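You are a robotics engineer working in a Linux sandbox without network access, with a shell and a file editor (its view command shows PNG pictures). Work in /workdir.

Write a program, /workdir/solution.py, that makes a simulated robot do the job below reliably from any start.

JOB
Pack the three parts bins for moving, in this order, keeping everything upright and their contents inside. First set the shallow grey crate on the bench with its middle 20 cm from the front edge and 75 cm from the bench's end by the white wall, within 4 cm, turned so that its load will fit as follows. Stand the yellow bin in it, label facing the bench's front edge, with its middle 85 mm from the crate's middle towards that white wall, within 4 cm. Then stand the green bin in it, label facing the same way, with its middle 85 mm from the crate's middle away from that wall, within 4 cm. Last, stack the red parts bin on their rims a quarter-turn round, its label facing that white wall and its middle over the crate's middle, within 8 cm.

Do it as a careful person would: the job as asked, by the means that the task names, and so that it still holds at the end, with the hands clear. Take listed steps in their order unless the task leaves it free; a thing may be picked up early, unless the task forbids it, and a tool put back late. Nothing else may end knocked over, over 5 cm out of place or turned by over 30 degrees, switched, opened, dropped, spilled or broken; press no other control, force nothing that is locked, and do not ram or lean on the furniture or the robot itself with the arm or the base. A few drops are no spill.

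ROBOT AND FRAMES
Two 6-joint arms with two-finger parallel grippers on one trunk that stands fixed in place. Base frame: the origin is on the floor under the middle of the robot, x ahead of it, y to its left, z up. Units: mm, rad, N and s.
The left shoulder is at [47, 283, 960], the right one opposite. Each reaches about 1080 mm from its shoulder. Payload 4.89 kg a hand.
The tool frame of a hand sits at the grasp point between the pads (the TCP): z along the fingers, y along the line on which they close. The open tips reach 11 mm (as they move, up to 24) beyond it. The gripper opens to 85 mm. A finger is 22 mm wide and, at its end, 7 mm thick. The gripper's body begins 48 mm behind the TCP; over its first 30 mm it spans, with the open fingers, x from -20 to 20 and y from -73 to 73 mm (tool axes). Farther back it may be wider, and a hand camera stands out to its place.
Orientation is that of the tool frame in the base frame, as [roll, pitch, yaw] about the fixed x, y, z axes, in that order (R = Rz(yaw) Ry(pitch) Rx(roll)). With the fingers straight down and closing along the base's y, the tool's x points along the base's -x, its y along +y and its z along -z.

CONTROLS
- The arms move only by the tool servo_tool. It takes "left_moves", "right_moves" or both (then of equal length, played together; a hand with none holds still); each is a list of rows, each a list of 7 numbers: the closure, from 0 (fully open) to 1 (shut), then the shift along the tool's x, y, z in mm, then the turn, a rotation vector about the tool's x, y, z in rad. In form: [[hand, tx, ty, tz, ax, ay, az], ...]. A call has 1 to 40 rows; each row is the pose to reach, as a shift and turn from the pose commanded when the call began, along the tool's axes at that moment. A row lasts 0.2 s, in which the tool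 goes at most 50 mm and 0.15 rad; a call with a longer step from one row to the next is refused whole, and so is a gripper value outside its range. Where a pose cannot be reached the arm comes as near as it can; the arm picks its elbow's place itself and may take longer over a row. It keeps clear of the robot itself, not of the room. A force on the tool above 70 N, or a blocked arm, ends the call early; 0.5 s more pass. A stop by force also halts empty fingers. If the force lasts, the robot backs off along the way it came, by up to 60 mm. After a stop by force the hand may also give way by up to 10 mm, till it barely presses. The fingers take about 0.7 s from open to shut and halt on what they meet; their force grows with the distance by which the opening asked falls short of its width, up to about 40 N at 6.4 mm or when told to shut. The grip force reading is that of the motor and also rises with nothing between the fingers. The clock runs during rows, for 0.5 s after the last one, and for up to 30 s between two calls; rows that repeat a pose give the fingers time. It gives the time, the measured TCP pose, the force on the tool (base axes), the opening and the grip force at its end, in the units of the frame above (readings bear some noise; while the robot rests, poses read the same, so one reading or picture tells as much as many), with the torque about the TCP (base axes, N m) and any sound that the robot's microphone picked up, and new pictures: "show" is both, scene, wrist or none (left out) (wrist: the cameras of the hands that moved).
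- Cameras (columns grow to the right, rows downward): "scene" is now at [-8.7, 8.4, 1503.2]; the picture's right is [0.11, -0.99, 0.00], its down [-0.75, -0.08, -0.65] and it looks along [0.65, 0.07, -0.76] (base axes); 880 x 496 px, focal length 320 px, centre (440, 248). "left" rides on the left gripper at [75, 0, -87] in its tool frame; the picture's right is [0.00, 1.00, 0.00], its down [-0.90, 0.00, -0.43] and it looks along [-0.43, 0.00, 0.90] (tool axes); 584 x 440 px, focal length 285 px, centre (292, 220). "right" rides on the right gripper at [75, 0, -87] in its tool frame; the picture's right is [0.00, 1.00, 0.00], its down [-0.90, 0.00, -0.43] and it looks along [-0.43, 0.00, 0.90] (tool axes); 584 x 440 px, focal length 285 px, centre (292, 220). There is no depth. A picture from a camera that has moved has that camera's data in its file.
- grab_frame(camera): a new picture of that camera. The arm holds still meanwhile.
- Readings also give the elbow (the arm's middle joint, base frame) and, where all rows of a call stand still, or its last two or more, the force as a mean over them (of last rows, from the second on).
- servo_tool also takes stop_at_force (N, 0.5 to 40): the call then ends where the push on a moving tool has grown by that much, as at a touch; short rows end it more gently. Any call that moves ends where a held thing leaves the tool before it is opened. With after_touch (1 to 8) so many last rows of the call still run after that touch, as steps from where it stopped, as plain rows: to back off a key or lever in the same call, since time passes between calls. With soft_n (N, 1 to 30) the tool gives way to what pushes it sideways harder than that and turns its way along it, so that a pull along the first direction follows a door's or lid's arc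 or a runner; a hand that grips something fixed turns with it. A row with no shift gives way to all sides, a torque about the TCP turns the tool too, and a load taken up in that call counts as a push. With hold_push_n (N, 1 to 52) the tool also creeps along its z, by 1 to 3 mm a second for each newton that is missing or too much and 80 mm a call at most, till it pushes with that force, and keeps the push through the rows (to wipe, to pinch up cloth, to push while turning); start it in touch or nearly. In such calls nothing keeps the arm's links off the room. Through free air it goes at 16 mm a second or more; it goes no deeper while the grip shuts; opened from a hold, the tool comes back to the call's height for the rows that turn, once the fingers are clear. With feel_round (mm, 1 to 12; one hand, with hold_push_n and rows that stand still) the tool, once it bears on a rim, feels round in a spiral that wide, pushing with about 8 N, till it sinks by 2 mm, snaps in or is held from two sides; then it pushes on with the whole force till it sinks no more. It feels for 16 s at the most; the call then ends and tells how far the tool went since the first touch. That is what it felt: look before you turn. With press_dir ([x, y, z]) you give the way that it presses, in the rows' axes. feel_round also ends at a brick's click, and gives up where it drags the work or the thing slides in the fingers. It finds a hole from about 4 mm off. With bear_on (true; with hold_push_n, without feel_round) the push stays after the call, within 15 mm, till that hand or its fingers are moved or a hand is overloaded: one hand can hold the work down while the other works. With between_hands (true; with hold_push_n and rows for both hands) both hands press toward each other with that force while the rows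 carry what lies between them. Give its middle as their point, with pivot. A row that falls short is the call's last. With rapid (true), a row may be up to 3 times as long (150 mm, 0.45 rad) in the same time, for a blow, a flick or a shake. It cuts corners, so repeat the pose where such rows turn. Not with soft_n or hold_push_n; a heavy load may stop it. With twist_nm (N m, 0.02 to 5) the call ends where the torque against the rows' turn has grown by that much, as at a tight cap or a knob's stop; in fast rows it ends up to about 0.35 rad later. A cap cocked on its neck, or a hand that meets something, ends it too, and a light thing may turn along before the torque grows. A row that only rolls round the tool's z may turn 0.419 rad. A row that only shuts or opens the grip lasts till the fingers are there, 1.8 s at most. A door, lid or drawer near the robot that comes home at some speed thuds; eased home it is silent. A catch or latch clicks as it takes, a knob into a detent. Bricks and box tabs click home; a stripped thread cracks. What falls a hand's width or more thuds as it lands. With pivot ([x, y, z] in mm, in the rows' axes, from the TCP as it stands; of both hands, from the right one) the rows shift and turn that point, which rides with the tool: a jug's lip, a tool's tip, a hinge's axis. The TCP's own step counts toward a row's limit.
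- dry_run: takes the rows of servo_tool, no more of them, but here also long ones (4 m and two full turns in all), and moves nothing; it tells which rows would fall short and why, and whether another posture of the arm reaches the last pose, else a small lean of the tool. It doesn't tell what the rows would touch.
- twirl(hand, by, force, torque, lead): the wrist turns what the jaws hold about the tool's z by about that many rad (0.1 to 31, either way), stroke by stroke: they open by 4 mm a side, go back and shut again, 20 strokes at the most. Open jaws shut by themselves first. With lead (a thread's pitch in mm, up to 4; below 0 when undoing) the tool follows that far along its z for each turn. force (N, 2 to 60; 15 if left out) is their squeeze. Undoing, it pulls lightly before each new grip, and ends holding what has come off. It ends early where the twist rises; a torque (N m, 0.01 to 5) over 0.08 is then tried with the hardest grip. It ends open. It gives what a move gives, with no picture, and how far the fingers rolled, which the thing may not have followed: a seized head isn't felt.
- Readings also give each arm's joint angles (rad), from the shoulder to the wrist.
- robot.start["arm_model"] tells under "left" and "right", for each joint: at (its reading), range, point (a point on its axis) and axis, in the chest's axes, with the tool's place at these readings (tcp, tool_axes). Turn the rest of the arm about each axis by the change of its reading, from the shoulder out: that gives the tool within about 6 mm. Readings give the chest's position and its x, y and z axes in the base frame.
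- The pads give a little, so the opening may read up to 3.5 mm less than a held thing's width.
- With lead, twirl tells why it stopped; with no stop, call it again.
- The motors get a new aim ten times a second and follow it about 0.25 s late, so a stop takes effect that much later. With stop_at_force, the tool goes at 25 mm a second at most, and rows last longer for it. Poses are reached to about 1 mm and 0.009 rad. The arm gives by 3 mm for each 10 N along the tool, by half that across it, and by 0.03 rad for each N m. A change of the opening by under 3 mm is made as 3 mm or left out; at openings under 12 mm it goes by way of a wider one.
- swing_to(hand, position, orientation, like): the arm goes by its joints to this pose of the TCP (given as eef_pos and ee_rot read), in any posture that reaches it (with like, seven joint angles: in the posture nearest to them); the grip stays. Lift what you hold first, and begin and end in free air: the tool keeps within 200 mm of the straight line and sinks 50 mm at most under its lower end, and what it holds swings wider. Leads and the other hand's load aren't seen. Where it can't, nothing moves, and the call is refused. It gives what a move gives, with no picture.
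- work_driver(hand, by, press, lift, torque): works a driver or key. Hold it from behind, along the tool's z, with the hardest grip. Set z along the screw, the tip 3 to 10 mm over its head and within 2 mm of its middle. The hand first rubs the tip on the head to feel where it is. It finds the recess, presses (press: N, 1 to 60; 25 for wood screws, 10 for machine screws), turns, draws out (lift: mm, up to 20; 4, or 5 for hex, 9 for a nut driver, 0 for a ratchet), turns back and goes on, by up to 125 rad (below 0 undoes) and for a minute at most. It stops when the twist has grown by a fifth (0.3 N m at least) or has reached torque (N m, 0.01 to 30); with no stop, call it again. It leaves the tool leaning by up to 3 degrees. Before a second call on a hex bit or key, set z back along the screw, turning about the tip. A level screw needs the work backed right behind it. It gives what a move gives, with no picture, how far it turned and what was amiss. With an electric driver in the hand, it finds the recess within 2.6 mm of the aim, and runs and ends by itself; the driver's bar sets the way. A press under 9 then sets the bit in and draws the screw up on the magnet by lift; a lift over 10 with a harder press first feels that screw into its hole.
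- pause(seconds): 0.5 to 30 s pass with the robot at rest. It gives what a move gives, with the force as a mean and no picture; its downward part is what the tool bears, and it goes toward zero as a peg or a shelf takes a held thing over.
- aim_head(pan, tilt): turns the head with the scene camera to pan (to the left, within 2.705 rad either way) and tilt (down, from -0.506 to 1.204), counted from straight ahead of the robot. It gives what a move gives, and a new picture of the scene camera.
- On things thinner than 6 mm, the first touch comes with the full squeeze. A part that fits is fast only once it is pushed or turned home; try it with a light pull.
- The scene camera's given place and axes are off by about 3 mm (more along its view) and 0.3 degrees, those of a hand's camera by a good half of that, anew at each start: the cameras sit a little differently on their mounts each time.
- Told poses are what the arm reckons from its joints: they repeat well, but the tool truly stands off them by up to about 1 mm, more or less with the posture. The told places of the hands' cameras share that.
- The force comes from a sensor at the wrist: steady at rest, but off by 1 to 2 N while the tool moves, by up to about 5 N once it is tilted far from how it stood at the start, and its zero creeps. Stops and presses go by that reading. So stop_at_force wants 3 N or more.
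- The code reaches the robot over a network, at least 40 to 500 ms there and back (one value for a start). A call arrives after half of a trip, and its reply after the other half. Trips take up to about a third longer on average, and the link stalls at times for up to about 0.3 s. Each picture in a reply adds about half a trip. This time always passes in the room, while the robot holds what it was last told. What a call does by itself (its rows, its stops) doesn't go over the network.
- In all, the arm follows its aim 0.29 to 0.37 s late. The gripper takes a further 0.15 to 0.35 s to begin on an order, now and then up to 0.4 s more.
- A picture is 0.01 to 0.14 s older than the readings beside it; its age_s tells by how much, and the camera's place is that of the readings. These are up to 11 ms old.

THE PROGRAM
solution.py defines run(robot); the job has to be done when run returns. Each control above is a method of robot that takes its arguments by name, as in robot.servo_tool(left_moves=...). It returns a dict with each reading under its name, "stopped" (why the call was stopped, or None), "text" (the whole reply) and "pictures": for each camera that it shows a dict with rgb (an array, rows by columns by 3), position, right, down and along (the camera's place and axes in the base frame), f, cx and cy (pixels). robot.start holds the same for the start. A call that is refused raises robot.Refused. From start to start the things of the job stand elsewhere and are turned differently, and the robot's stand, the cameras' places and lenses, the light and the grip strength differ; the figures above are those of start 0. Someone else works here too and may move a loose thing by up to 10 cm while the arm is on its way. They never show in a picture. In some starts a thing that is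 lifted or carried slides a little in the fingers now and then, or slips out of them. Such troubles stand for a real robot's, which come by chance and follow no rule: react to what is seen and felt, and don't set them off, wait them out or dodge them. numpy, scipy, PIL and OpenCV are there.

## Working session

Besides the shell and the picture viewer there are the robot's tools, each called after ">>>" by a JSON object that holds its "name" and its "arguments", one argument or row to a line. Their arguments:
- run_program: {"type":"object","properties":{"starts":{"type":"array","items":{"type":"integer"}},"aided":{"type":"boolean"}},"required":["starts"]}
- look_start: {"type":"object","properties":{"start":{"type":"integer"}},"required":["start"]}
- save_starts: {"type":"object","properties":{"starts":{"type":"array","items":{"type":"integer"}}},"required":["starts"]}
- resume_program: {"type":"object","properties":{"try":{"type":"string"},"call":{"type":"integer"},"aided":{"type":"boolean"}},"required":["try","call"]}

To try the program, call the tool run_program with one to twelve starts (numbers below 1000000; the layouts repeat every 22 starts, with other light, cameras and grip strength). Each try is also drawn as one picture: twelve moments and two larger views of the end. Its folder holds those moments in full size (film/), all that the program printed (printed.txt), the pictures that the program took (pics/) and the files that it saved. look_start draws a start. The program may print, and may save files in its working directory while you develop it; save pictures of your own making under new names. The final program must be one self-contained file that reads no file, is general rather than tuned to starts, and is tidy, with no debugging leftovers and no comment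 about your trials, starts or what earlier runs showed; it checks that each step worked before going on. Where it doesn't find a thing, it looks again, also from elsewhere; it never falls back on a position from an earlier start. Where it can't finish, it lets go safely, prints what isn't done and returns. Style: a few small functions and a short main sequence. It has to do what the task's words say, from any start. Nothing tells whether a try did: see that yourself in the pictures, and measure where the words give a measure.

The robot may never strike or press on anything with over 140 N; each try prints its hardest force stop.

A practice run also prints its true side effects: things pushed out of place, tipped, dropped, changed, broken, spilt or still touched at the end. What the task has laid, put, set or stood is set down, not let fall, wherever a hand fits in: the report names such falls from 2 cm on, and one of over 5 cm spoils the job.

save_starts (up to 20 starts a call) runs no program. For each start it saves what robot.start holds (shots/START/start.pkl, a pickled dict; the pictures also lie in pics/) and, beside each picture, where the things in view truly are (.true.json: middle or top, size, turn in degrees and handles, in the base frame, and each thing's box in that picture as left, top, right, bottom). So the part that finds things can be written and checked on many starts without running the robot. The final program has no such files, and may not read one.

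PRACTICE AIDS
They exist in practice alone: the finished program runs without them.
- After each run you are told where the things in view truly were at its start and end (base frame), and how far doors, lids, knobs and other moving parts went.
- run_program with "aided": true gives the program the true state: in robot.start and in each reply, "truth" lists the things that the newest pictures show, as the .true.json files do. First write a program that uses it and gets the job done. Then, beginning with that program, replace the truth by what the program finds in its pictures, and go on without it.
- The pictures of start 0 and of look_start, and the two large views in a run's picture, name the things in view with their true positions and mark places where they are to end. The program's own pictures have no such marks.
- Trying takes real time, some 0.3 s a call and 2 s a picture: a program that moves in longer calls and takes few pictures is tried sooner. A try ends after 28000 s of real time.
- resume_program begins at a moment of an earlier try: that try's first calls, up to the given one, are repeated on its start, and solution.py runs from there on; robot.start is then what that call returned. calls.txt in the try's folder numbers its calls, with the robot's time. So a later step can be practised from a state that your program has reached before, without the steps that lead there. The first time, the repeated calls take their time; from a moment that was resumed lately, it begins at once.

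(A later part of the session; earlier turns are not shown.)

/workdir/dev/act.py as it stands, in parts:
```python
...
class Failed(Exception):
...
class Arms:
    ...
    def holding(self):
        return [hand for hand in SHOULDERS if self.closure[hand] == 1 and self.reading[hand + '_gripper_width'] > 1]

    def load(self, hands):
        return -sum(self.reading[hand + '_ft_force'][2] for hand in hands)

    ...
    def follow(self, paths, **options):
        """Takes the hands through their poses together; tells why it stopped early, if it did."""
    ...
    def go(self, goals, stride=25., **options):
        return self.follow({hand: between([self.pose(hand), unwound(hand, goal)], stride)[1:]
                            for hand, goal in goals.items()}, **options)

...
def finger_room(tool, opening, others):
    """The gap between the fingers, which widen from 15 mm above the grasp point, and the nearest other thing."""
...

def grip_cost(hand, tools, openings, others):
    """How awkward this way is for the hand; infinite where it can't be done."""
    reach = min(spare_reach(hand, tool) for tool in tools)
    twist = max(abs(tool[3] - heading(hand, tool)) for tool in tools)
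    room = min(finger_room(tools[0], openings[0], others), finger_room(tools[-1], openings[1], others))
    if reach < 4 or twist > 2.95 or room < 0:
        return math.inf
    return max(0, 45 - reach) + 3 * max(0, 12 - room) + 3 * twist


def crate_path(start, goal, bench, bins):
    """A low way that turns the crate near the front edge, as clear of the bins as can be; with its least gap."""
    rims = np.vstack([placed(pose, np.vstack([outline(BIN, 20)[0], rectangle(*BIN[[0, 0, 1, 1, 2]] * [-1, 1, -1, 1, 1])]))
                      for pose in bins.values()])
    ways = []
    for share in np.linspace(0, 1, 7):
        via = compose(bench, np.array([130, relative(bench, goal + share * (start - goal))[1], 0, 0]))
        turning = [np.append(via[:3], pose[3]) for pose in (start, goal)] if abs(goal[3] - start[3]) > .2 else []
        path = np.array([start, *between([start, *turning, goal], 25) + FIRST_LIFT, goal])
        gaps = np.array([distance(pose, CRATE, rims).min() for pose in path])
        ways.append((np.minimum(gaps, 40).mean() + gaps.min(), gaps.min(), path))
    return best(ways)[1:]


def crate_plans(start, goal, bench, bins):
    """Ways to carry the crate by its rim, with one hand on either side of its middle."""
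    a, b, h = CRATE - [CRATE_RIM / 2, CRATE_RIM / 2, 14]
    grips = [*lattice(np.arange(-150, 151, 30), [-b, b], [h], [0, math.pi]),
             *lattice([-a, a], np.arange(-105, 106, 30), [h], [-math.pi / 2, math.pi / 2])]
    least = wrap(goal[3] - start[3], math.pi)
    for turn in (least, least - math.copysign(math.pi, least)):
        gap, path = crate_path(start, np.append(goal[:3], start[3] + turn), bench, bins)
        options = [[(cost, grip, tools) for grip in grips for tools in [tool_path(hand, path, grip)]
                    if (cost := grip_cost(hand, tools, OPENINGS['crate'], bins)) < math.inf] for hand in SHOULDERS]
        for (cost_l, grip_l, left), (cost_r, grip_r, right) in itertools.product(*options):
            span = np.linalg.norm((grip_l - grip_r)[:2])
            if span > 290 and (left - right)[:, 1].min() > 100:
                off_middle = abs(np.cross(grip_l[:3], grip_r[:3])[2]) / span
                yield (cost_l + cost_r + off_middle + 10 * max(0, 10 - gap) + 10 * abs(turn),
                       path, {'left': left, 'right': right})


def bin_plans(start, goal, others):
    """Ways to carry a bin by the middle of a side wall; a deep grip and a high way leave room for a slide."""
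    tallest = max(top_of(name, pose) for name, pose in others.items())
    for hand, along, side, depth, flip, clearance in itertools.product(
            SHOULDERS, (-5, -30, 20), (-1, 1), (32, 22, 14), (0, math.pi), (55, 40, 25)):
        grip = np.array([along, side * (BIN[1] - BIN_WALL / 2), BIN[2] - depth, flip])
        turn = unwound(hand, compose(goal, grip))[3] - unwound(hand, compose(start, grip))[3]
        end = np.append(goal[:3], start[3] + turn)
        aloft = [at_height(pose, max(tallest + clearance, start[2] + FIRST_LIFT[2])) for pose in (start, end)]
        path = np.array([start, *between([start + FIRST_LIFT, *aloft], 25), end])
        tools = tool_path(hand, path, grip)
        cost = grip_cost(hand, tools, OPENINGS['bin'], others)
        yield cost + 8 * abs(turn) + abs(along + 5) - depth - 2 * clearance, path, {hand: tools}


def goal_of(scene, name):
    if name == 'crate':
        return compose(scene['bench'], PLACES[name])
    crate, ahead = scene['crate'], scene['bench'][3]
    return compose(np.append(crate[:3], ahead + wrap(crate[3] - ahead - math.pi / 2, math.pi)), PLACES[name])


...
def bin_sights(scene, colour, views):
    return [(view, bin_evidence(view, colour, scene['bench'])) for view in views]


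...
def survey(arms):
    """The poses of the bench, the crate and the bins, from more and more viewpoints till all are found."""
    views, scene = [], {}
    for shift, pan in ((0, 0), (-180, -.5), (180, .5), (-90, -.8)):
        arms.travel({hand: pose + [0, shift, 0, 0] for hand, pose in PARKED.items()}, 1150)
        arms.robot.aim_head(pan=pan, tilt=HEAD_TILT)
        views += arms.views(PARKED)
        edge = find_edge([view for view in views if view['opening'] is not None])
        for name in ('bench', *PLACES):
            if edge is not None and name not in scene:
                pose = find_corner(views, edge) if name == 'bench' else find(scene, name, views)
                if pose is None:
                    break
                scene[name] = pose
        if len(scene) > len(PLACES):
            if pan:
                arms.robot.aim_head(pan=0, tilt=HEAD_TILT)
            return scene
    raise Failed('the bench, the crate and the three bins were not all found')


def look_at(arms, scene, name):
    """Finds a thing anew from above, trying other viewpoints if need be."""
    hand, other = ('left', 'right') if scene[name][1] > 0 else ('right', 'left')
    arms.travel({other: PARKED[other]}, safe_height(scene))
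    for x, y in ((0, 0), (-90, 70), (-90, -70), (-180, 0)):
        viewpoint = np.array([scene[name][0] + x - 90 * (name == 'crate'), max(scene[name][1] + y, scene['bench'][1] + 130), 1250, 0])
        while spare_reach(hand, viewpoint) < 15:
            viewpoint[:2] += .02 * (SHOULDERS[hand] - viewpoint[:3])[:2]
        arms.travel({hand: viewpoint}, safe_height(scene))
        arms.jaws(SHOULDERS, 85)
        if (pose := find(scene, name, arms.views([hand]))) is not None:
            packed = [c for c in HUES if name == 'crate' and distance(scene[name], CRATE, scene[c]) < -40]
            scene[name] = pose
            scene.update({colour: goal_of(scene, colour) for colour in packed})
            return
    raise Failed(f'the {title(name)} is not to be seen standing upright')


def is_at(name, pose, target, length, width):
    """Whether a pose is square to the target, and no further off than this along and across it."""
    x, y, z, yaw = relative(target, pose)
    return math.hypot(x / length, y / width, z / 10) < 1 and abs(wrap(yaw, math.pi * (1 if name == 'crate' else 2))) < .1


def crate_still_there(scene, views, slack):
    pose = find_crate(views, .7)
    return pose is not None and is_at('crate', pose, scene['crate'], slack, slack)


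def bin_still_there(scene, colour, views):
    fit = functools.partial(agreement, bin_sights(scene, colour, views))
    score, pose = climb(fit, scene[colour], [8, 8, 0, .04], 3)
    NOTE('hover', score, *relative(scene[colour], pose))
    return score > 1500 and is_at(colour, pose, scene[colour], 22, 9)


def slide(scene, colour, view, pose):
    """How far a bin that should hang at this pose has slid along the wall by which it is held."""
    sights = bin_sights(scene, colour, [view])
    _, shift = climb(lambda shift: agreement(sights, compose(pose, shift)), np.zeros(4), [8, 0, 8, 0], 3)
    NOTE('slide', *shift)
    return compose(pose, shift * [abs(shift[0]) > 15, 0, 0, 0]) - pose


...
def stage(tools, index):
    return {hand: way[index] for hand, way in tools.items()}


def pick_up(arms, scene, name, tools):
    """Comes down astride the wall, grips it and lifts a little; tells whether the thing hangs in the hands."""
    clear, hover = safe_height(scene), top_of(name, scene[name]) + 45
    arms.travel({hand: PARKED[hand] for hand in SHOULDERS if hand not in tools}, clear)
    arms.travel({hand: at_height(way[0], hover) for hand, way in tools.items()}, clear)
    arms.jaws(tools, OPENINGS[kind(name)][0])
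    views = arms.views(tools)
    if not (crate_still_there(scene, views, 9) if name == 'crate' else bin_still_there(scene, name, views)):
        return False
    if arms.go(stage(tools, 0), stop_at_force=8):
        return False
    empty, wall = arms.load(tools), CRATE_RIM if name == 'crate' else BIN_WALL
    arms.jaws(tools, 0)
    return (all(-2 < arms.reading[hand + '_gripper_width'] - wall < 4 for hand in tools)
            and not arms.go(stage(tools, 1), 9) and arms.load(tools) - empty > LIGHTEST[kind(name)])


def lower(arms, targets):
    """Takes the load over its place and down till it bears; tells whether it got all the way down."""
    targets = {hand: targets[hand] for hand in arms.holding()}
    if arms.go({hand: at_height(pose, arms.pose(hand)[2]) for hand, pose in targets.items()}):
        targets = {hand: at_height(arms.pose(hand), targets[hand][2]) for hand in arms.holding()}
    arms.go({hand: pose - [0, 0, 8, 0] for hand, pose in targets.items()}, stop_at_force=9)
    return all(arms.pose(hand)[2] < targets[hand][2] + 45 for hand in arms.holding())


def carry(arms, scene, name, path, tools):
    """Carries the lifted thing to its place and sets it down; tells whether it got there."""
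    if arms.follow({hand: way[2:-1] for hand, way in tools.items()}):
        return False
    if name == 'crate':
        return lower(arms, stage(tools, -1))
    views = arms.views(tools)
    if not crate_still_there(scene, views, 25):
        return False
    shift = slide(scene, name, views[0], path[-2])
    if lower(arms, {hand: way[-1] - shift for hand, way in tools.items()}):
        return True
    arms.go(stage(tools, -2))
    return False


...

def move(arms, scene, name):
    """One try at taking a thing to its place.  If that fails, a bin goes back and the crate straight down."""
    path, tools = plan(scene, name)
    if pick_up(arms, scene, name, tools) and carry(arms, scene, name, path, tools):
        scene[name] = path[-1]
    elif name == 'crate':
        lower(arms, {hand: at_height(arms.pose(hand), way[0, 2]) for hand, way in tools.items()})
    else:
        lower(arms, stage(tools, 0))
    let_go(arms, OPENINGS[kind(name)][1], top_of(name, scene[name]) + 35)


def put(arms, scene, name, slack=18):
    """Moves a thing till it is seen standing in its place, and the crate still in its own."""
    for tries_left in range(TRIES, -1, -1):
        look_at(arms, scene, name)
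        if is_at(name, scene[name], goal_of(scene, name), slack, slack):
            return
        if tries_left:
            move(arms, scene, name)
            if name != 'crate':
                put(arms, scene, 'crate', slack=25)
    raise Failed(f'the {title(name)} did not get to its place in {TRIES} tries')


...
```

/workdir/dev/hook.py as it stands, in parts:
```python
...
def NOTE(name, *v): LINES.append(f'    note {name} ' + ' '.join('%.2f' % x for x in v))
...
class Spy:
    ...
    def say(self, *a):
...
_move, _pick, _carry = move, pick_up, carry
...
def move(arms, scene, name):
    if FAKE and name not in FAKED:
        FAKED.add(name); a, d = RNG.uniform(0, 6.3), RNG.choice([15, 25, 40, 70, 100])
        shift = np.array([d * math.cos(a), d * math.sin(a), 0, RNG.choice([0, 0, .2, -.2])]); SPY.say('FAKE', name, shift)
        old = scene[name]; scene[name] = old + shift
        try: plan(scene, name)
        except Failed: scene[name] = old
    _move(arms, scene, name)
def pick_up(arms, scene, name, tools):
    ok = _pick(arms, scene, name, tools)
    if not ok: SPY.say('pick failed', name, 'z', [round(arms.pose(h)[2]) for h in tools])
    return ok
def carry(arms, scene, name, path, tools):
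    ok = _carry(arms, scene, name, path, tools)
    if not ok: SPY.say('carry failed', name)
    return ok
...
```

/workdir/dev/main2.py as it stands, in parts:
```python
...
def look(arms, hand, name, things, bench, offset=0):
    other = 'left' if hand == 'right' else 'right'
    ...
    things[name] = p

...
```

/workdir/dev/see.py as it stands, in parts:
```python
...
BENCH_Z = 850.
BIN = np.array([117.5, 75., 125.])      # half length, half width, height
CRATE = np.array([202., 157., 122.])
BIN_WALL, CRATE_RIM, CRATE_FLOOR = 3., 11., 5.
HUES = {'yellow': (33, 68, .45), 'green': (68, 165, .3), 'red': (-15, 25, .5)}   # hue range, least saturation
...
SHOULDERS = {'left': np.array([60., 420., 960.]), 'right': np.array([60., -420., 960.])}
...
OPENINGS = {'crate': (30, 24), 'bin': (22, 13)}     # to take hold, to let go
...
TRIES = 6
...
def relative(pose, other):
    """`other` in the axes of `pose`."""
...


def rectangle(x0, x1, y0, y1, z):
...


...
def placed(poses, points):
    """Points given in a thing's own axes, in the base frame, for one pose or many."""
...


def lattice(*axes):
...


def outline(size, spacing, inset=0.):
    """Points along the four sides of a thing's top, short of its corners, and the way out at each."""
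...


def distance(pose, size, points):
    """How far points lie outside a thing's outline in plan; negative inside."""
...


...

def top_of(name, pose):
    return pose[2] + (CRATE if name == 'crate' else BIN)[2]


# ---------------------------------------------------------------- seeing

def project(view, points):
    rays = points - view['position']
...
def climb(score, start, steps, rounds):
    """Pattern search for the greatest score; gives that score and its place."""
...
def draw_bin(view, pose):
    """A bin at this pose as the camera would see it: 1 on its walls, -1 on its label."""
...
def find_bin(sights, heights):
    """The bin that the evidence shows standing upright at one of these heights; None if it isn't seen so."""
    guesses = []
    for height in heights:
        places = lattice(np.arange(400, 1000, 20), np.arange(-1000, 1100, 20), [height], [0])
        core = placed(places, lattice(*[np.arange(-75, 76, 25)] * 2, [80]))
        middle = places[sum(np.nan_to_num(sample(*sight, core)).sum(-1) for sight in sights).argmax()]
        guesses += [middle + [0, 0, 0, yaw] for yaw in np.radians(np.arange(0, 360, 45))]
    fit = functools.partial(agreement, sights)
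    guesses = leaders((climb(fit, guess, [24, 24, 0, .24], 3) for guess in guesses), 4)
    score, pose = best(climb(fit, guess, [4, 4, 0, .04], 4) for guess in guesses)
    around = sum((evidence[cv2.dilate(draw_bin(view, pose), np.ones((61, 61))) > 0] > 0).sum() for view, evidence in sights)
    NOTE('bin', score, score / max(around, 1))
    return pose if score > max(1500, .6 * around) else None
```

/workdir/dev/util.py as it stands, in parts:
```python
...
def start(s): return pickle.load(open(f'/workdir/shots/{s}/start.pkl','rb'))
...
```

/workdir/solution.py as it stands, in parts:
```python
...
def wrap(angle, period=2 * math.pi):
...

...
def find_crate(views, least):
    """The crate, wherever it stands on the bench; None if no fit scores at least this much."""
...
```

```bash
cd /workdir/dev; cp act.py act_v10.py; cp see.py see_v10.py
python - <<'E'
s=open('act.py').read()
def rep(a,b):
    global s
    assert s.count(a)==1,(s.count(a),a)
    s=s.replace(a,b)
rep('''def grip_cost(hand, tools, openings, others):
    """How awkward this way is for the hand; infinite where it can't be done."""
''','''def grip_cost(hand, tools, openings, before, after):
    """How awkward this way is for the hand, given what stands about at either end; infinite if it can't be done."""
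''')
rep('''finger_room(tools[0], openings[0], others), finger_room(tools[-1], openings[1], others))''','''finger_room(tools[0], openings[0], before), finger_room(tools[-1], openings[1], after))''')
rep('''    rims = np.vstack([placed(pose, np.vstack([outline(BIN, 20)[0], rectangle(*BIN[[0, 0, 1, 1, 2]] * [-1, 1, -1, 1, 1])]))
                      for pose in bins.values()])
''','''    rim = np.vstack([outline(BIN, 20)[0], lattice([-1, 1], [-1, 1], [1]) * BIN])
    rims = placed(np.reshape(list(bins.values()), (-1, 4)), rim)
''')
rep('''        gaps = np.array([distance(pose, CRATE, rims).min() for pose in path])
        ways.append((np.minimum(gaps, 40).mean() + gaps.min(), gaps.min(), path))
''','''        gaps = np.array([distance(pose, CRATE, rims).min(initial=100) for pose in path])
        ways.append((np.minimum(gaps, 40).mean() + gaps.min(), gaps.min(), path))
''')
rep('''    a, b, h = CRATE - [CRATE_RIM / 2, CRATE_RIM / 2, 14]
''','''    loose = {colour: pose for colour, pose in bins.items() if not is_packed(pose)}
    a, b, h = CRATE - [CRATE_RIM / 2, CRATE_RIM / 2, 14 if len(loose) == len(bins) else 6]
''')
rep('''start[3] + turn), bench, bins)''','''start[3] + turn), bench, loose)''')
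rep('''grip_cost(hand, tools, OPENINGS['crate'], bins)) < math.inf] for hand in SHOULDERS]''','''grip_cost(hand, tools, OPENINGS['crate'], bins, loose)) < math.inf]
                   for hand in SHOULDERS]''')
rep('''OPENINGS['bin'], others)''','''OPENINGS['bin'], others, others)''')
rep('''        viewpoint = np.array([scene[name][0] + x - 90 * (name == 'crate'), max(scene[name][1] + y, scene['bench'][1] + 130), 1250, 0])
''','''        viewpoint = np.array([scene[name][0] + x - 90 * (name == 'crate'), scene[name][1] + y, 1250, 0])
        viewpoint[1] = max(viewpoint[1], scene['bench'][1] + 130)
''')
rep('''            packed = [c for c in HUES if name == 'crate' and distance(scene[name], CRATE, scene[c]) < -40]
            scene[name] = pose
            scene.update({colour: goal_of(scene, colour) for colour in packed})
            return
''','''            scene[name] = pose
            if name == 'crate':
                scene.update({colour: goal_of(scene, colour) for colour in HUES if is_packed(scene[colour])})
            return
''')
rep('''    arms.go({hand: pose - [0, 0, 8, 0] for hand, pose in targets.items()}, stop_at_force=9)
''','''    floors = {hand: pose - [0, 0, 8, 0] for hand, pose in targets.items()}
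    arms.go(floors, stop_at_force=9)
    for hand in arms.holding():     # a load that hangs askew comes down with one side first
        if arms.load([hand]) > 3 and arms.pose(hand)[2] > targets[hand][2] + 6:
            arms.go({hand: floors[hand]}, stop_at_force=9)
''')
open('act.py','w').write(s)
s=open('see.py').read()
rep('''    around = sum((evidence[cv2.dilate(draw_bin(view, pose), np.ones((61, 61))) > 0] > 0).sum() for view, evidence in sights)
''','''    around = sum((evidence[cv2.dilate(draw_bin(view, pose), np.ones((61, 61))) > 0] > 0).sum()
                 for view, evidence in sights)
''')
rep('''def top_of(name, pose):
    return pose[2] + (CRATE if name == 'crate' else BIN)[2]
''','''def top_of(name, pose):
    return pose[2] + (CRATE if name == 'crate' else BIN)[2]


def is_packed(pose):
    return pose[2] > BENCH_Z
''')
open('see.py','w').write(s)
E
cat t_plan.py | head -40; grep -n "packed" act.py
```

```text
import sys,time; sys.path.insert(0,'/workdir')
from util import truth
import solution
from solution import *
out=[]
solution.NOTE=lambda n,*v: out.append('| '+' '.join('%.0f'%x for x in v))
for s in range(22):
    t={k:np.array([v[0],v[1],850,v[2]]) for k,v in truth(s).items()}; t0=time.time(); out.clear()
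    for n in PLACES:
        try: plan(t,n)
        except Failed: out.append('| FAIL')
        t[n]=goal_of(t,n)
    print(s,*out,f'{time.time()-t0:.1f}')
138:    loose = {colour: pose for colour, pose in bins.items() if not is_packed(pose)}
245:                scene.update({colour: goal_of(scene, colour) for colour in HUES if is_packed(scene[colour])})
```

```bash
cd /workdir/dev; cat > hook2.py <<'E'

_put = put
SHIFTED = []
def put(arms, scene, name, slack=18):
    _put(arms, scene, name, slack)
    if name in HUES and name not in SHIFTED:
        SHIFTED.append(name)
        shift = {'yellow': [0, 60, 0, 0], 'green': [30, -60, 0, .12], 'red': [-30, 0, 0, -.12]}[name]
        SPY.say('SHIFT bench after', name, shift)
        scene['bench'] = scene['bench'] + shift
        _put(arms, scene, 'crate', 25)
E
cat see.py act.py hook.py hook2.py > ../solution.py; python t_plan.py | cut -c1-200 | awk '{print}' | grep -c FAIL; python t_plan.py | head -3
```

```text
0
0 | 45 885 90 -150 -151 108 -3 150 152 108 -3 | -125 1030 0 -5 -74 93 -3 | -122 1035 -62 -5 -74 103 -3 | -117 1035 81 -5 -73 93 -3 0.7
1 | 70 885 90 -120 -151 108 -3 196 105 108 2 | -93 1030 163 -5 74 103 -3 | -20 1035 -181 -5 74 111 0 | -113 1035 19 -5 -74 93 -3 0.8
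2 | 78 885 90 -120 -151 108 -3 196 105 108 2 | -82 1030 0 20 -74 93 -3 | -129 1035 -14 -5 -73 103 -3 | -54 1035 -168 20 -73 93 -0 0.7
```

>>> {"name": "run_program", "arguments": {
  "starts": [88,89,90],
  "aided": true
}}

```text
start 88: the program ran to its end; ended at 289 s after 173 calls; force stops 0; side effects: none; picture: runs/011_start88/film.png
truly, at the start (base frame, mm): shallow crate middle [715.0, 230.0, 911.0], turned -90.0 degrees; finishing end top [800.0, 100.0, 850.0], turned -90.0 degrees; parts bin middle [640.0, -300.0, 912.0], turned -90.0 degrees; parts bin middle [604.0, 581.0, 912.0], turned -28.0 degrees; parts bin middle [643.0, -504.0, 912.0], turned -81.0 degrees
truly, at the end (base frame, mm): shallow crate middle [696.0, 51.0, 911.0], turned -1.0 degrees; finishing end top [800.0, 100.0, 850.0], turned -90.0 degrees; parts bin middle [694.0, -37.0, 917.0], turned -91.0 degrees; parts bin middle [695.0, 133.0, 917.0], turned -91.0 degrees; parts bin middle [748.0, 47.0, 1042.0], turned -1.0 degrees
truly, parts that move: top drawer unit drawer slides from 0 (shut) to 375 (open) mm: 0 at the start, 0 to 0 on the way, 0 at the end
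26 carry crate SLID [ 1.9 -0.2  8.3 -0.6 -0.3  8. ] tilt 1.0
96 SHIFT bench after yellow [0, 60, 0, 0]
115 pick_up crate MOVED yellow [-1.  0. 30.] -1
118 carry crate MOVED yellow [-6. 69.  1.] 0
120 lower crate MOVED yellow [ -1.   0. -30.] 0
176 SHIFT bench after green [30, -60, 0, 0.12]
191 pick_up crate MOVED yellow [ 0.  0. 34.] 0
191 pick_up crate MOVED green [ 1.  0. 34.] 0
192 carry crate MOVED yellow [-49. -38.   2.] 7
192 carry crate MOVED green [-71. -39.   2.] 7
195 lower crate MOVED yellow [ -1.   1. -35.] 0
195 lower crate MOVED green [ -1.   1. -35.] 0
252 SHIFT bench after red [-30, 0, 0, -0.12]
267 pick_up crate MOVED yellow [ 1. -2. 35.] 0
267 pick_up crate MOVED green [ 0. -2. 35.] 1
267 pick_up crate MOVED red [ 1. -2. 35.] 0
268 carry crate MOVED yellow [ 50. -15.   1.] -7
268 carry crate MOVED green [ 72. -14.   1.] -8
268 carry crate MOVED red [ 61. -22.   1.] -8
270 lower crate MOVED yellow [  1.  -1. -34.] 0
270 lower crate MOVED green [  0.   0. -35.] 0
270 lower crate MOVED red [  1.   0. -35.] 0

start 89: the program ran to its end; ended at 282 s after 179 calls; force stops 0; side effects: none; picture: runs/011_start89/film.png
truly, at the start (base frame, mm): shallow crate middle [765.0, 180.0, 911.0], turned -90.0 degrees; finishing end top [850.0, 50.0, 850.0], turned -90.0 degrees; parts bin middle [665.0, -330.0, 912.0], turned 107.0 degrees; parts bin middle [693.0, 439.0, 912.0], turned 91.0 degrees; parts bin middle [712.0, -609.0, 912.0], turned -19.0 degrees
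truly, at the end (base frame, mm): shallow crate middle [741.0, -12.0, 911.0], turned 0.0 degrees; finishing end top [850.0, 50.0, 850.0], turned -90.0 degrees; parts bin middle [729.0, -96.0, 917.0], turned -90.0 degrees; parts bin middle [719.0, 74.0, 917.0], turned -90.0 degrees; parts bin middle [795.0, -12.0, 1042.0], turned 0.0 degrees; eye bolt middle [785.0, 81.0, 863.0], turned -98.0 degrees; steel flat washer middle [803.0, -78.0, 985.0], turned 8.0 degrees; eye bolt middle [719.0, 73.0, 863.0], turned -90.0 degrees; printed rook middle [1145.0, 220.0, 963.0], turned -90.0 degrees; sponge middle [1020.0, 30.0, 866.0]; eye bolt middle [653.0, 66.0, 863.0], turned -82.0 degrees; used build platform middle [1145.0, 220.0, 895.0], turned -90.0 degrees; resin bracket middle [895.0, 440.0, 870.0], turned -114.0 degrees; bolt middle [795.0, -88.0, 868.0], turned -98.0 degrees; bolt middle [729.0, -97.0, 868.0], turned -90.0 degrees; glue stick cap middle [1170.0, 40.0, 933.0], turned -90.0 degrees
truly, parts that move: top drawer unit drawer slides from 0 (shut) to 375 (open) mm: 0 at the start, 0 to 0 on the way, 0 at the end; blow gun trigger turns from 0 (shut) to 12 (open) degrees: -0 at the start, -0 to -0 on the way, -0 at the end
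100 SHIFT bench after yellow [0, 60, 0, 0]
113 pick_up crate MOVED yellow [-1. -1. 35.] 0
114 carry crate MOVED yellow [ 2. 60.  1.] 0
116 lower crate MOVED yellow [  0.   0. -35.] 0
178 SHIFT bench after green [30, -60, 0, 0.12]
191 pick_up crate MOVED yellow [ 0.  0. 35.] 0
191 pick_up crate MOVED green [ 0.  0. 35.] 0
193 carry crate MOVED yellow [-56. -42.   0.] 7
193 carry crate MOVED green [-77. -45.  -1.] 7
195 lower crate MOVED yellow [  1.   1. -34.] 0
195 lower crate MOVED green [  0.   0. -34.] 0
254 SHIFT bench after red [-30, 0, 0, -0.12]
266 pick_up crate MOVED yellow [ 0.  0. 35.] 0
266 pick_up crate MOVED green [ 0. -1. 35.] 0
266 pick_up crate MOVED red [-1.  0. 35.] 0
268 carry crate MOVED yellow [ 49. -17.   1.] -7
268 carry crate MOVED green [ 70. -14.  -1.] -7
268 carry crate MOVED red [ 60. -24.   1.] -7
270 lower crate MOVED yellow [  0.   2. -36.] 0
270 lower crate MOVED green [  0.   2. -33.] 0
270 lower crate MOVED red [  1.   1. -35.] 0

start 90: the program ran to its end; ended at 407 s after 235 calls; force stops 0; side effects: none; picture: runs/011_start90/film.png
truly, at the start (base frame, mm): shallow crate middle [765.0, 230.0, 911.0], turned -90.0 degrees; finishing end top [850.0, 100.0, 850.0], turned -90.0 degrees; parts bin middle [690.0, -300.0, 912.0], turned -90.0 degrees; parts bin middle [680.0, 679.0, 912.0], turned -76.0 degrees; parts bin middle [711.0, -519.0, 912.0], turned 168.0 degrees
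truly, at the end (base frame, mm): shallow crate middle [745.0, 44.0, 911.0], turned 0.0 degrees; finishing end top [850.0, 100.0, 850.0], turned -90.0 degrees; parts bin middle [739.0, -41.0, 917.0], turned -90.0 degrees; parts bin middle [737.0, 130.0, 917.0], turned -90.0 degrees; parts bin middle [796.0, 40.0, 1042.0], turned 0.0 degrees
truly, parts that move: top drawer unit drawer slides from 0 (shut) to 375 (open) mm: 0 at the start, 0 to 0 on the way, 0 at the end; blow gun trigger turns from 0 (shut) to 12 (open) degrees: -0 at the start, -0 to -0 on the way, -0 at the end
28 carry crate SLID [ 0.8  3.2 10.3  1.4 -7.3 12.9] tilt 2.0
99 SHIFT bench after yellow [0, 60, 0, 0]
112 pick failed crate z [1017, 1018]
129 pick failed crate z [1017, 1017]
145 pick failed crate z [1017, 1018]
167 pick_up crate MOVED yellow [ 1.  0. 35.] 0
169 carry crate MOVED yellow [-8. 64.  1.] -1
172 lower crate MOVED yellow [  1.   0. -35.] 0
230 SHIFT bench after green [30, -60, 0, 0.12]
245 pick_up crate MOVED yellow [ 2. -4. 23.] -1
245 pick_up crate MOVED green [ 3. -3.  9.] -1
247 pick_up crate STOP stopped in row 4 (left hand): the held thing left the tool; the comman [1000.9, 997.6]
247 pick_up crate SLID [-3.8 -6.  19.5 -4.8  1.1 16.6] tilt 5.0
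247 pick failed crate z [1001, 998]
247 lower crate MOVED yellow [  0.   4. -22.] 0
247 lower crate MOVED green [-1.  5. -9.] 1
273 pick_up crate MOVED yellow [ 0. -1. 34.] 0
273 pick_up crate MOVED green [ 0. -1. 35.] 0
274 carry crate MOVED yellow [-54. -37.   0.] 8
274 carry crate MOVED green [-76. -39.  -4.] 7
277 lower crate MOVED yellow [  0.   1. -32.] 0
277 lower crate MOVED green [  0.   1. -30.] 0
341 SHIFT bench after red [-30, 0, 0, -0.12]
355 pick_up crate MOVED yellow [ 2.  2. 10.] 0
355 pick_up crate MOVED green [ 2.  1. 25.] 0
355 pick_up crate MOVED red [ 3. -9. 16.] 0
357 pick_up crate STOP stopped in row 4 (right hand): the held thing left the tool; the comma [1000.3, 1001.4]
357 pick_up crate SLID [ 4.5 -1.2 17.4  4.6 -1.5 18.2] tilt 5.0
357 pick failed crate z [1000, 1001]
357 lower crate MOVED yellow [-2. -4. -9.] 0
357 lower crate MOVED green [ -1.  -2. -24.] 0
357 lower crate MOVED red [ -2.   7. -15.] 0
384 pick_up crate MOVED yellow [ 0. -2. 35.] 1
384 pick_up crate MOVED green [ 0. -2. 35.] 0
384 pick_up crate MOVED red [-1. -1. 35.] 0
386 carry crate MOVED yellow [ 49. -14.   1.] -7
386 carry crate MOVED green [ 69. -13.   1.] -7
386 carry crate MOVED red [ 60. -20.   1.] -7
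389 lower crate MOVED yellow [  0.   0. -36.] 0
389 lower crate MOVED green [  0.   0. -36.] 0
389 lower crate MOVED red [  0.   0. -36.] 0
```

```bash
cd /workdir; grep -n -A42 'SHIFT bench after yellow' runs/011_start90/log.txt | cut -c1-170 | grep -vE '^\d+.*look_at' | grep -E 'note|SEEN|pick|!!'; echo; for f in runs/01[01]*/log.txt; do grep -B1 -A1 -E 'note crate' $f | awk '/pick_up/{p=1;next} /note crate/{if(p)printf "%s ",$3} {p=0}'; echo; done; cat dev/rec.py
```

```text
86:!! SHIFT bench after yellow [0, 60, 0, 0]
89-    note crate 2.07
90-    SEEN crate err [ 2.5 -2.   0.  -0.2]
91-    note plan 11.67 885.00 -0.80 196.50 45.00 116.00 -1.57 -196.50 -45.00 116.00 -1.57
92-60 110.0 pick_up crate l [ 706.7  234.4 1016.6] F[0.1, 0.5, -0.1] M[-0.05, 0.01, 0.0] w85.0/0.0 r [ 802.6 -156.4 1017.4] F[0.0, -0.4, 0.5] M[0.07, 0.01, -0.01] w85.0/0
93-61 111.9 pick_up crate l [ 706.6  234.2 1016.7] F[0.1, 0.4, -0.6] M[-0.06, 0.03, 0.0] w30.1/0.1 r [ 802.6 -156.4 1017.7] F[-0.2, 0.3, 0.6] M[-0.03, -0.01, 0.01] w30.4/
94-    note crate 1.59
95-!! pick failed crate z [1017, 1018]
99-    note crate 2.07
100-    SEEN crate err [ 2.5 -2.   0.  -0.2]
101-    note plan 11.67 885.00 -0.80 196.50 45.00 116.00 -1.57 -196.50 -45.00 116.00 -1.57
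102-70 126.4 pick_up crate l [ 706.3  234.7 1016.5] F[0.4, 0.2, 0.4] M[-0.02, 0.06, -0.01] w85.0/0.3 r [ 801.8 -158.1 1017.2] F[0.5, 0.6, 1.1] M[-0.08, 0.09, 0.0] w84.7/0
103-71 128.6 pick_up crate l [ 706.3  234.4 1016.6] F[0.5, 0.3, 0.1] M[-0.04, 0.09, 0.0] w30.1/0.0 r [ 801.8 -158.1 1016.7] F[0.0, 0.2, 0.7] M[-0.04, 0.01, 0.0] w30.4/0.0
104-    note crate 1.56
105-!! pick failed crate z [1017, 1017]
109-    note crate 2.09
110-    SEEN crate err [ 3.  -2.   0.  -0.2]
111-    note plan 11.67 885.00 -0.80 196.50 45.00 116.00 -1.57 -196.50 -45.00 116.00 -1.57
112-80 143.1 pick_up crate l [ 707.1  234.3 1017. ] F[0.7, 0.6, -0.1] M[-0.07, 0.11, 0.0] w85.0/0.0 r [ 803.4 -158.2 1018.3] F[-0.4, 0.8, 0.4] M[-0.11, -0.06, 0.03] w85.0
113-81 145.1 pick_up crate l [ 707.   234.2 1017. ] F[0.5, 0.7, 0.0] M[-0.09, 0.08, 0.01] w29.7/0.0 r [ 803.2 -158.4 1018.5] F[-0.4, -0.1, 0.6] M[0.03, -0.07, 0.0] w29.7/
114-    note crate 1.58
115-!! pick failed crate z [1017, 1018]
119-    note crate 2.07
120-    SEEN crate err [ 2.5 -1.5  0.  -0.1]
121-    note plan 11.68 885.00 -0.85 196.50 45.00 116.00 -1.57 -196.50 -45.00 116.00 -1.57
122-90 159.6 pick_up crate l [ 704.   235.5 1016.7] F[0.7, 0.3, -0.1] M[-0.04, 0.08, -0.02] w84.7/0.0 r [ 802.  -158.4 1016.8] F[-0.6, 0.2, 1.0] M[-0.03, -0.09, 0.0] w85.
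123-91 161.3 pick_up crate l [ 704.   235.2 1016.7] F[1.0, 0.1, 0.1] M[0.0, 0.12, -0.01] w30.4/0.1 r [ 802.1 -158.3 1016.6] F[-0.6, 0.4, 0.6] M[-0.04, -0.08, 0.01] w29.7/
124-    note crate 1.56
125-95 165.4 pick_up crate l [705.6 235.2 966.2] F[0.6, 0.1, 0.6] M[0.01, 0.08, 0.0] w30.4/0.1 r [ 801.2 -156.2  966.9] F[0.0, 0.5, 0.6] M[-0.05, 0.02, 0.0] w29.7/0.0 
128-96 167.1 pick_up crate l [705.6 235.4 966.2] F[1.1, 1.5, 0.3] M[-0.15, -0.36, -0.02] w10.8/35.9 r [ 801.2 -156.1  966.5] F[-0.5, 0.3, 2.6] M[0.11, 0.51, 0.03] w10.8/3

0.85 1.14 1.26 
0.97 1.20 
1.13 1.10 
1.15 1.19 
1.05 1.25 
0.62 0.91 
1.22 1.22 
1.08 1.18 
1.19 1.61 1.54 1.51 
1.09 1.32 1.48 1.33 
1.08 1.59 1.56 1.58 1.56 1.56 1.48 1.49 1.50 
import pickle,glob,cv2,numpy as np
def rec(s):
    R=pickle.load(open(sorted(glob.glob(f'/workdir/runs/*_start{s}/rec.pkl'))[-1],'rb'))
    for r in R:
        for v in r['views']:
            if v['rgb'].ndim<3: v['rgb']=cv2.imdecode(v['rgb'],1)
    return R
def sheet(ims,cols,f='/workdir/view/a.png',k=1):
    h=max(i.shape[0] for i in ims); w=max(i.shape[1] for i in ims)
    ims=[cv2.copyMakeBorder(i,0,h-i.shape[0],0,w-i.shape[1],0) for i in ims]
    ims+=[ims[0]*0]*(-len(ims)%cols)
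    a=np.vstack([np.hstack(ims[i:i+cols]) for i in range(0,len(ims),cols)])
    cv2.imwrite(f,cv2.resize(a,None,fx=k,fy=k,interpolation=cv2.INTER_AREA)[...,::-1])grep: warning: stray \ before d
```

```bash
cd /workdir/dev; cat > t_h.py <<'E'
import sys,glob,pickle; sys.path.insert(0,'/workdir')
import solution
from solution import *
solution.NOTE=lambda *a: None
np.set_printoptions(precision=1,suppress=True)
def load(f):
    R=pickle.load(open(f,'rb'))
    for r in R:
        for v in r['views']:
            v['rgb']=cv2.imdecode(v['rgb'],1)
    return R
for f in sorted(glob.glob('/workdir/runs/0[01]*/rec.pkl')):
    if not any(k in f for k in ('009','010','011')): continue
    out=[]
    for r in load(f):
        if r['tag']=='pick_up' and r['name']=='crate':
            t=r['true']['crate']; p=find_crate(r['views'],0.)
            e=p-t[:4]; out.append('(%.0f %.0f %.1f)'%(e[0],e[1],np.degrees(wrap(e[3],np.pi))))
    print(f.split('/')[-2],*out)
E
python t_h.py
```

```text
009_start71
009_start76
009_start77
009_start78
009_start79
009_start80
009_start81
009_start82
009_start83
009_start84
009_start85
009_start86
010_start88 (-4 2 0.1) (-2 -1 0.1) (-2 2 -0.4)
010_start89 (2 3 -0.2) (1 2 0.6)
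010_start90 (2 -2 -0.1) (0 -1 0.3)
010_start91 (3 -1 0.0) (1 0 -0.2)
010_start92 (-0 -1 0.6) (-3 1 0.2)
010_start93 (0 -1 -0.1) (-0 -2 1.7)
010_start94 (0 0 0.2) (0 0 1.0)
010_start95 (-7 -2 -1.4) (-6 -0 0.5)
011_start88 (-2 -2 0.2) (-2 -1 -0.2) (1 -2 -0.1) (1 -1 -0.5)
011_start89 (2 2 0.2) (2 1 -0.2) (10 1 0.9) (-2 0 -0.5)
011_start90 (0 -1 0.3) (12 0 -0.3) (12 1 -0.3) (12 1 -0.2) (11 1 -0.2) (2 0 -0.1) (11 0 -0.7) (0 0 -1.0) (2 -0 -0.8)
```

```bash
cd /workdir/dev
python - <<'E'
s=open('act.py').read()
def rep(a,b):
    global s
    assert s.count(a)==1,(s.count(a),a)
    s=s.replace(a,b)
rep('''def bin_still_there(scene, colour, views):
    fit = functools.partial(agreement, bin_sights(scene, colour, views))
    score, pose = climb(fit, scene[colour], [8, 8, 0, .04], 3)
    NOTE('hover', score, *relative(scene[colour], pose))
    return score > 1500 and is_at(colour, pose, scene[colour], 22, 9)
''','''def still_there(scene, name, views):
    """Whether the hands' cameras see a thing right below them, where it stood at the last look."""
    if name == 'crate':
        return crate_still_there(scene, views, 15)
    fit = functools.partial(agreement, bin_sights(scene, name, views))
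    score, pose = climb(fit, scene[name], [8, 8, 0, .04], 3)
    NOTE('hover', score, *relative(scene[name], pose))
    return score > 1500 and is_at(name, pose, scene[name], 22, 9)
''')
rep('''def pick_up(arms, scene, name, tools):''','''def pick_up(arms, scene, name, tools, by_feel):''')
rep('''    views = arms.views(tools)
    if not (crate_still_there(scene, views, 9) if name == 'crate' else bin_still_there(scene, name, views)):
        return False
    if arms.go(stage(tools, 0), stop_at_force=8):
''','''    if not (by_feel or still_there(scene, name, arms.views(tools))) or arms.go(stage(tools, 0), stop_at_force=8):
''')
rep('''def carry(arms, scene, name, path, tools):''','''def carry(arms, scene, name, path, tools, by_feel):''')
rep('''    views = arms.views(tools)
    if not crate_still_there(scene, views, 25):
        return False
    shift = slide(scene, name, views[0], path[-2])
''','''    shift = 0
    if not by_feel:
        views = arms.views(tools)
        if not crate_still_there(scene, views, 25):
            return False
        shift = slide(scene, name, views[0], path[-2])
''')
rep('''def move(arms, scene, name):''','''def move(arms, scene, name, by_feel):''')
rep('''pick_up(arms, scene, name, tools) and carry(arms, scene, name, path, tools):''','''pick_up(arms, scene, name, tools, by_feel) and carry(arms, scene, name, path, tools, by_feel):''')
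rep('''    """Moves a thing till it is seen standing in its place, and the crate still in its own."""
    for tries_left in range(TRIES, -1, -1):
''','''    """Moves a thing till it is seen standing in its place, and the crate still in its own.

    Close-up pictures show little and can raise a false alarm, so every third try does without them.
    """
    for tries in range(TRIES + 1):
''')
rep('''        if tries_left:
            move(arms, scene, name)
''','''        if tries < TRIES:
            move(arms, scene, name, by_feel=tries % 3 == 2)
''')
open('act.py','w').write(s)
s=open('hook.py').read()
rep('def move(arms, scene, name):','def move(arms, scene, name, by_feel):')
rep('    _move(arms, scene, name)','    _move(arms, scene, name, by_feel)')
rep('def pick_up(arms, scene, name, tools):','def pick_up(arms, scene, name, tools, by_feel):')
rep('_pick(arms, scene, name, tools)','_pick(arms, scene, name, tools, by_feel)')
rep('def carry(arms, scene, name, path, tools):','def carry(arms, scene, name, path, tools, by_feel):')
rep('_carry(arms, scene, name, path, tools)','_carry(arms, scene, name, path, tools, by_feel)')
open('hook.py','w').write(s)
E
cat > hook3.py <<'E'

_carry2 = carry
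def carry(arms, scene, name, path, tools, by_feel):
    pick = ['crate', 'yellow', 'green', 'red'][int(arms.robot.start['left_eef_pos'][0] * 10) % 4]
    if name == pick:
        arms.follow({hand: way[2:len(way) // 2] for hand, way in tools.items()})
        raise Failed('test')
    return _carry2(arms, scene, name, path, tools, True)
E
cat see.py act.py hook.py hook3.py > ../solution.py; python -c "import ast;ast.parse(open('../solution.py').read())"
```

```text
(no output)
```

>>> {"name": "run_program", "arguments": {
  "starts": [91,92,93,94],
  "aided": true
}}

```text
start 91: the program ran to its end; ended at 32 s after 20 calls; force stops 0; side effects: none; picture: runs/012_start91/film.png
truly, at the start (base frame, mm): shallow crate middle [715.0, 230.0, 911.0], turned -90.0 degrees; finishing end top [800.0, 100.0, 850.0], turned -90.0 degrees; parts bin middle [640.0, -300.0, 912.0], turned -90.0 degrees; parts bin middle [617.0, 604.0, 912.0], turned 60.0 degrees; parts bin middle [637.0, -476.0, 912.0], turned -83.0 degrees
truly, at the end (base frame, mm): shallow crate middle [623.0, 105.0, 911.0], turned -57.0 degrees; finishing end top [800.0, 100.0, 850.0], turned -90.0 degrees; parts bin middle [640.0, -300.0, 912.0], turned -90.0 degrees; parts bin middle [617.0, 604.0, 912.0], turned 60.0 degrees; parts bin middle [637.0, -476.0, 912.0], turned -83.0 degrees; bolt middle [640.0, -300.0, 863.0], turned -90.0 degrees; bolt middle [574.0, -308.0, 863.0], turned -82.0 degrees; bolt middle [706.0, -292.0, 863.0], turned -98.0 degrees; resin bracket middle [845.0, 490.0, 870.0], turned -114.0 degrees; top drawer unit drawer middle [687.0, 380.0, 650.0], slid to 0.0 (shut 0.0, open 375.0); steel drip tray middle [885.0, 580.0, 860.0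], turned -90.0 degrees; scrap tub middle [950.0, -80.0, 880.0], turned -90.0 degrees; resin knob middle [925.0, 580.0, 871.0], turned -78.0 degrees; sponge middle [970.0, 80.0, 866.0]; resin gear middle [845.0, 670.0, 867.0], turned -90.0 degrees; microfibre cloth middle [902.0, -332.0, 853.0], its own corners [[782.0, -209.0, 853.0], [777.0, -443.0, 854.0], [1014.0, -450.0, 853.0], [1019.0, -216.0, 853.0]], 100% lying open
truly, parts that move: top drawer unit drawer slides from 0 (shut) to 375 (open) mm: 0 at the start, 0 to 0 on the way, 0 at the end; second drawer unit drawer slides from 0 (shut) to 375 (open) mm: 0 at the start, 0 to 0 on the way, 0 at the end
Not done: crate, yellow bin, green bin, red bin; test.
26 lower  MOVED crate [  0.  -1. -34.] 0

start 92: the program ran to its end; ended at 79 s after 41 calls; force stops 0; side effects: none; picture: runs/012_start92/film.png
truly, at the start (base frame, mm): shallow crate middle [715.0, 180.0, 911.0], turned -90.0 degrees; finishing end top [800.0, 50.0, 850.0], turned -90.0 degrees; parts bin middle [640.0, -350.0, 912.0], turned -90.0 degrees; parts bin middle [683.0, 472.0, 912.0], turned -3.0 degrees; parts bin middle [608.0, -607.0, 912.0], turned 80.0 degrees
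truly, at the end (base frame, mm): shallow crate middle [697.0, 9.0, 911.0], turned 0.0 degrees; finishing end top [800.0, 50.0, 850.0], turned -90.0 degrees; parts bin middle [649.0, -302.0, 912.0], turned -90.0 degrees; parts bin middle [683.0, 472.0, 912.0], turned -3.0 degrees; parts bin middle [608.0, -607.0, 912.0], turned 80.0 degrees; bolt middle [649.0, -303.0, 863.0], turned -90.0 degrees; bolt middle [715.0, -295.0, 863.0], turned -98.0 degrees; bolt middle [583.0, -310.0, 863.0], turned -82.0 degrees; microfibre cloth middle [902.0, -382.0, 853.0], its own corners [[782.0, -259.0, 853.0], [777.0, -493.0, 854.0], [1014.0, -500.0, 853.0], [1019.0, -266.0, 853.0]], 100% lying open; scrap tub middle [950.0, -130.0, 880.0], turned -90.0 degrees
truly, parts that move: top drawer unit drawer slides from 0 (shut) to 375 (open) mm: 0 at the start, 0 to 0 on the way, 0 at the end
Not done: yellow bin, green bin, red bin; test.
68 lower  MOVED yellow [   0.   -1. -172.] 0
76 let_go  MOVED crate [1. 8. 0.] 0

start 93: the program ran to its end; ended at 103 s after 49 calls; force stops 0; side effects: none; picture: runs/012_start93/film.png
truly, at the start (base frame, mm): shallow crate middle [765.0, 230.0, 911.0], turned -90.0 degrees; finishing end top [850.0, 100.0, 850.0], turned -90.0 degrees; parts bin middle [671.0, -281.0, 912.0], turned -91.0 degrees; parts bin middle [671.0, 575.0, 912.0], turned -72.0 degrees; parts bin middle [663.0, -576.0, 912.0], turned 142.0 degrees; bolt middle [605.0, -288.0, 863.0], turned -83.0 degrees
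truly, at the end (base frame, mm): shallow crate middle [745.0, 49.0, 911.0], turned 0.0 degrees; finishing end top [850.0, 100.0, 850.0], turned -90.0 degrees; parts bin middle [686.0, -238.0, 912.0], turned -91.0 degrees; parts bin middle [671.0, 575.0, 912.0], turned -72.0 degrees; parts bin middle [663.0, -576.0, 912.0], turned 142.0 degrees; bolt middle [685.0, -238.0, 863.0], turned -91.0 degrees; bolt middle [619.0, -245.0, 863.0], turned -83.0 degrees; bolt middle [752.0, -231.0, 863.0], turned -99.0 degrees; microfibre cloth middle [952.0, -332.0, 853.0], its own corners [[832.0, -209.0, 853.0], [827.0, -443.0, 854.0], [1064.0, -450.0, 853.0], [1069.0, -216.0, 853.0]], 100% lying open; worn build platform middle [920.0, -580.0, 895.0], turned -90.0 degrees; scrap tub middle [1000.0, -80.0, 880.0], turned -90.0 degrees; support scrap middle [1025.0, -107.0, 865.0], turned -45.0 degrees
truly, parts that move: top drawer unit drawer slides from 0 (shut) to 375 (open) mm: 0 at the start, 0 to 0 on the way, 0 at the end
Not done: yellow bin, green bin, red bin; test.
90 lower  MOVED yellow [   2.    1. -177.] 0

start 94: the program ran to its end; ended at 31 s after 21 calls; force stops 0; side effects: none; picture: runs/012_start94/film.png
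truly, at the start (base frame, mm): shallow crate middle [665.0, 230.0, 911.0], turned -90.0 degrees; finishing end top [750.0, 100.0, 850.0], turned -90.0 degrees; parts bin middle [590.0, -300.0, 912.0], turned -90.0 degrees; parts bin middle [625.0, 666.0, 912.0], turned -11.0 degrees; parts bin middle [548.0, -569.0, 912.0], turned 60.0 degrees
truly, at the end (base frame, mm): shallow crate middle [577.0, 107.0, 911.0], turned -57.0 degrees; finishing end top [750.0, 100.0, 850.0], turned -90.0 degrees; parts bin middle [590.0, -300.0, 912.0], turned -90.0 degrees; parts bin middle [625.0, 666.0, 912.0], turned -11.0 degrees; parts bin middle [548.0, -569.0, 912.0], turned 60.0 degrees; bolt middle [590.0, -300.0, 863.0], turned -90.0 degrees; bolt middle [524.0, -308.0, 863.0], turned -82.0 degrees; bolt middle [656.0, -292.0, 863.0], turned -98.0 degrees; resin bracket middle [795.0, 490.0, 870.0], turned -114.0 degrees; top drawer unit drawer middle [637.0, 380.0, 650.0], slid to 0.0 (shut 0.0, open 375.0); steel drip tray middle [835.0, 580.0, 860.0], turned -90.0 degrees; eye bolt middle [625.0, 666.0, 858.0], turned -11.0 degrees; scrap tub middle [900.0, -80.0, 880.0], turned -90.0 degrees; resin knob middle [875.0, 580.0, 871.0], turned -78.0 degrees; sponge middle [920.0, 80.0, 866.0]; support scrap middle [925.0, -53.0, 865.0], turned -60.0 degrees
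truly, parts that move: top drawer unit drawer slides from 0 (shut) to 375 (open) mm: 0 at the start, 0 to 0 on the way, 0 at the end
Not done: crate, yellow bin, green bin, red bin; test.
24 lower  MOVED crate [  1.   0. -36.] 0
```

```bash
cd /workdir/dev; cat > build.sh <<'E'
#!/bin/bash
cd /workdir/dev; cat see.py act.py | grep -v 'NOTE(' > ../solution.py
E
chmod +x build.sh; ./build.sh; cd ..; python -m pyflakes solution.py 2>&1 | head; awk 'length>120{print FILENAME": "FNR": "length}' solution.py; wc -l solution.py; python -c "import solution"; grep -nE 'print|open\(|truth|pickle' solution.py
```

```text
python3.13: No module named pyflakes
solution.py: 83: 121
solution.py: 374: 121
solution.py: 551: 121
676 solution.py
675:        print(f'Not done: {", ".join(map(title, to_do)) or "parking the arms"}; {trouble}.')
```

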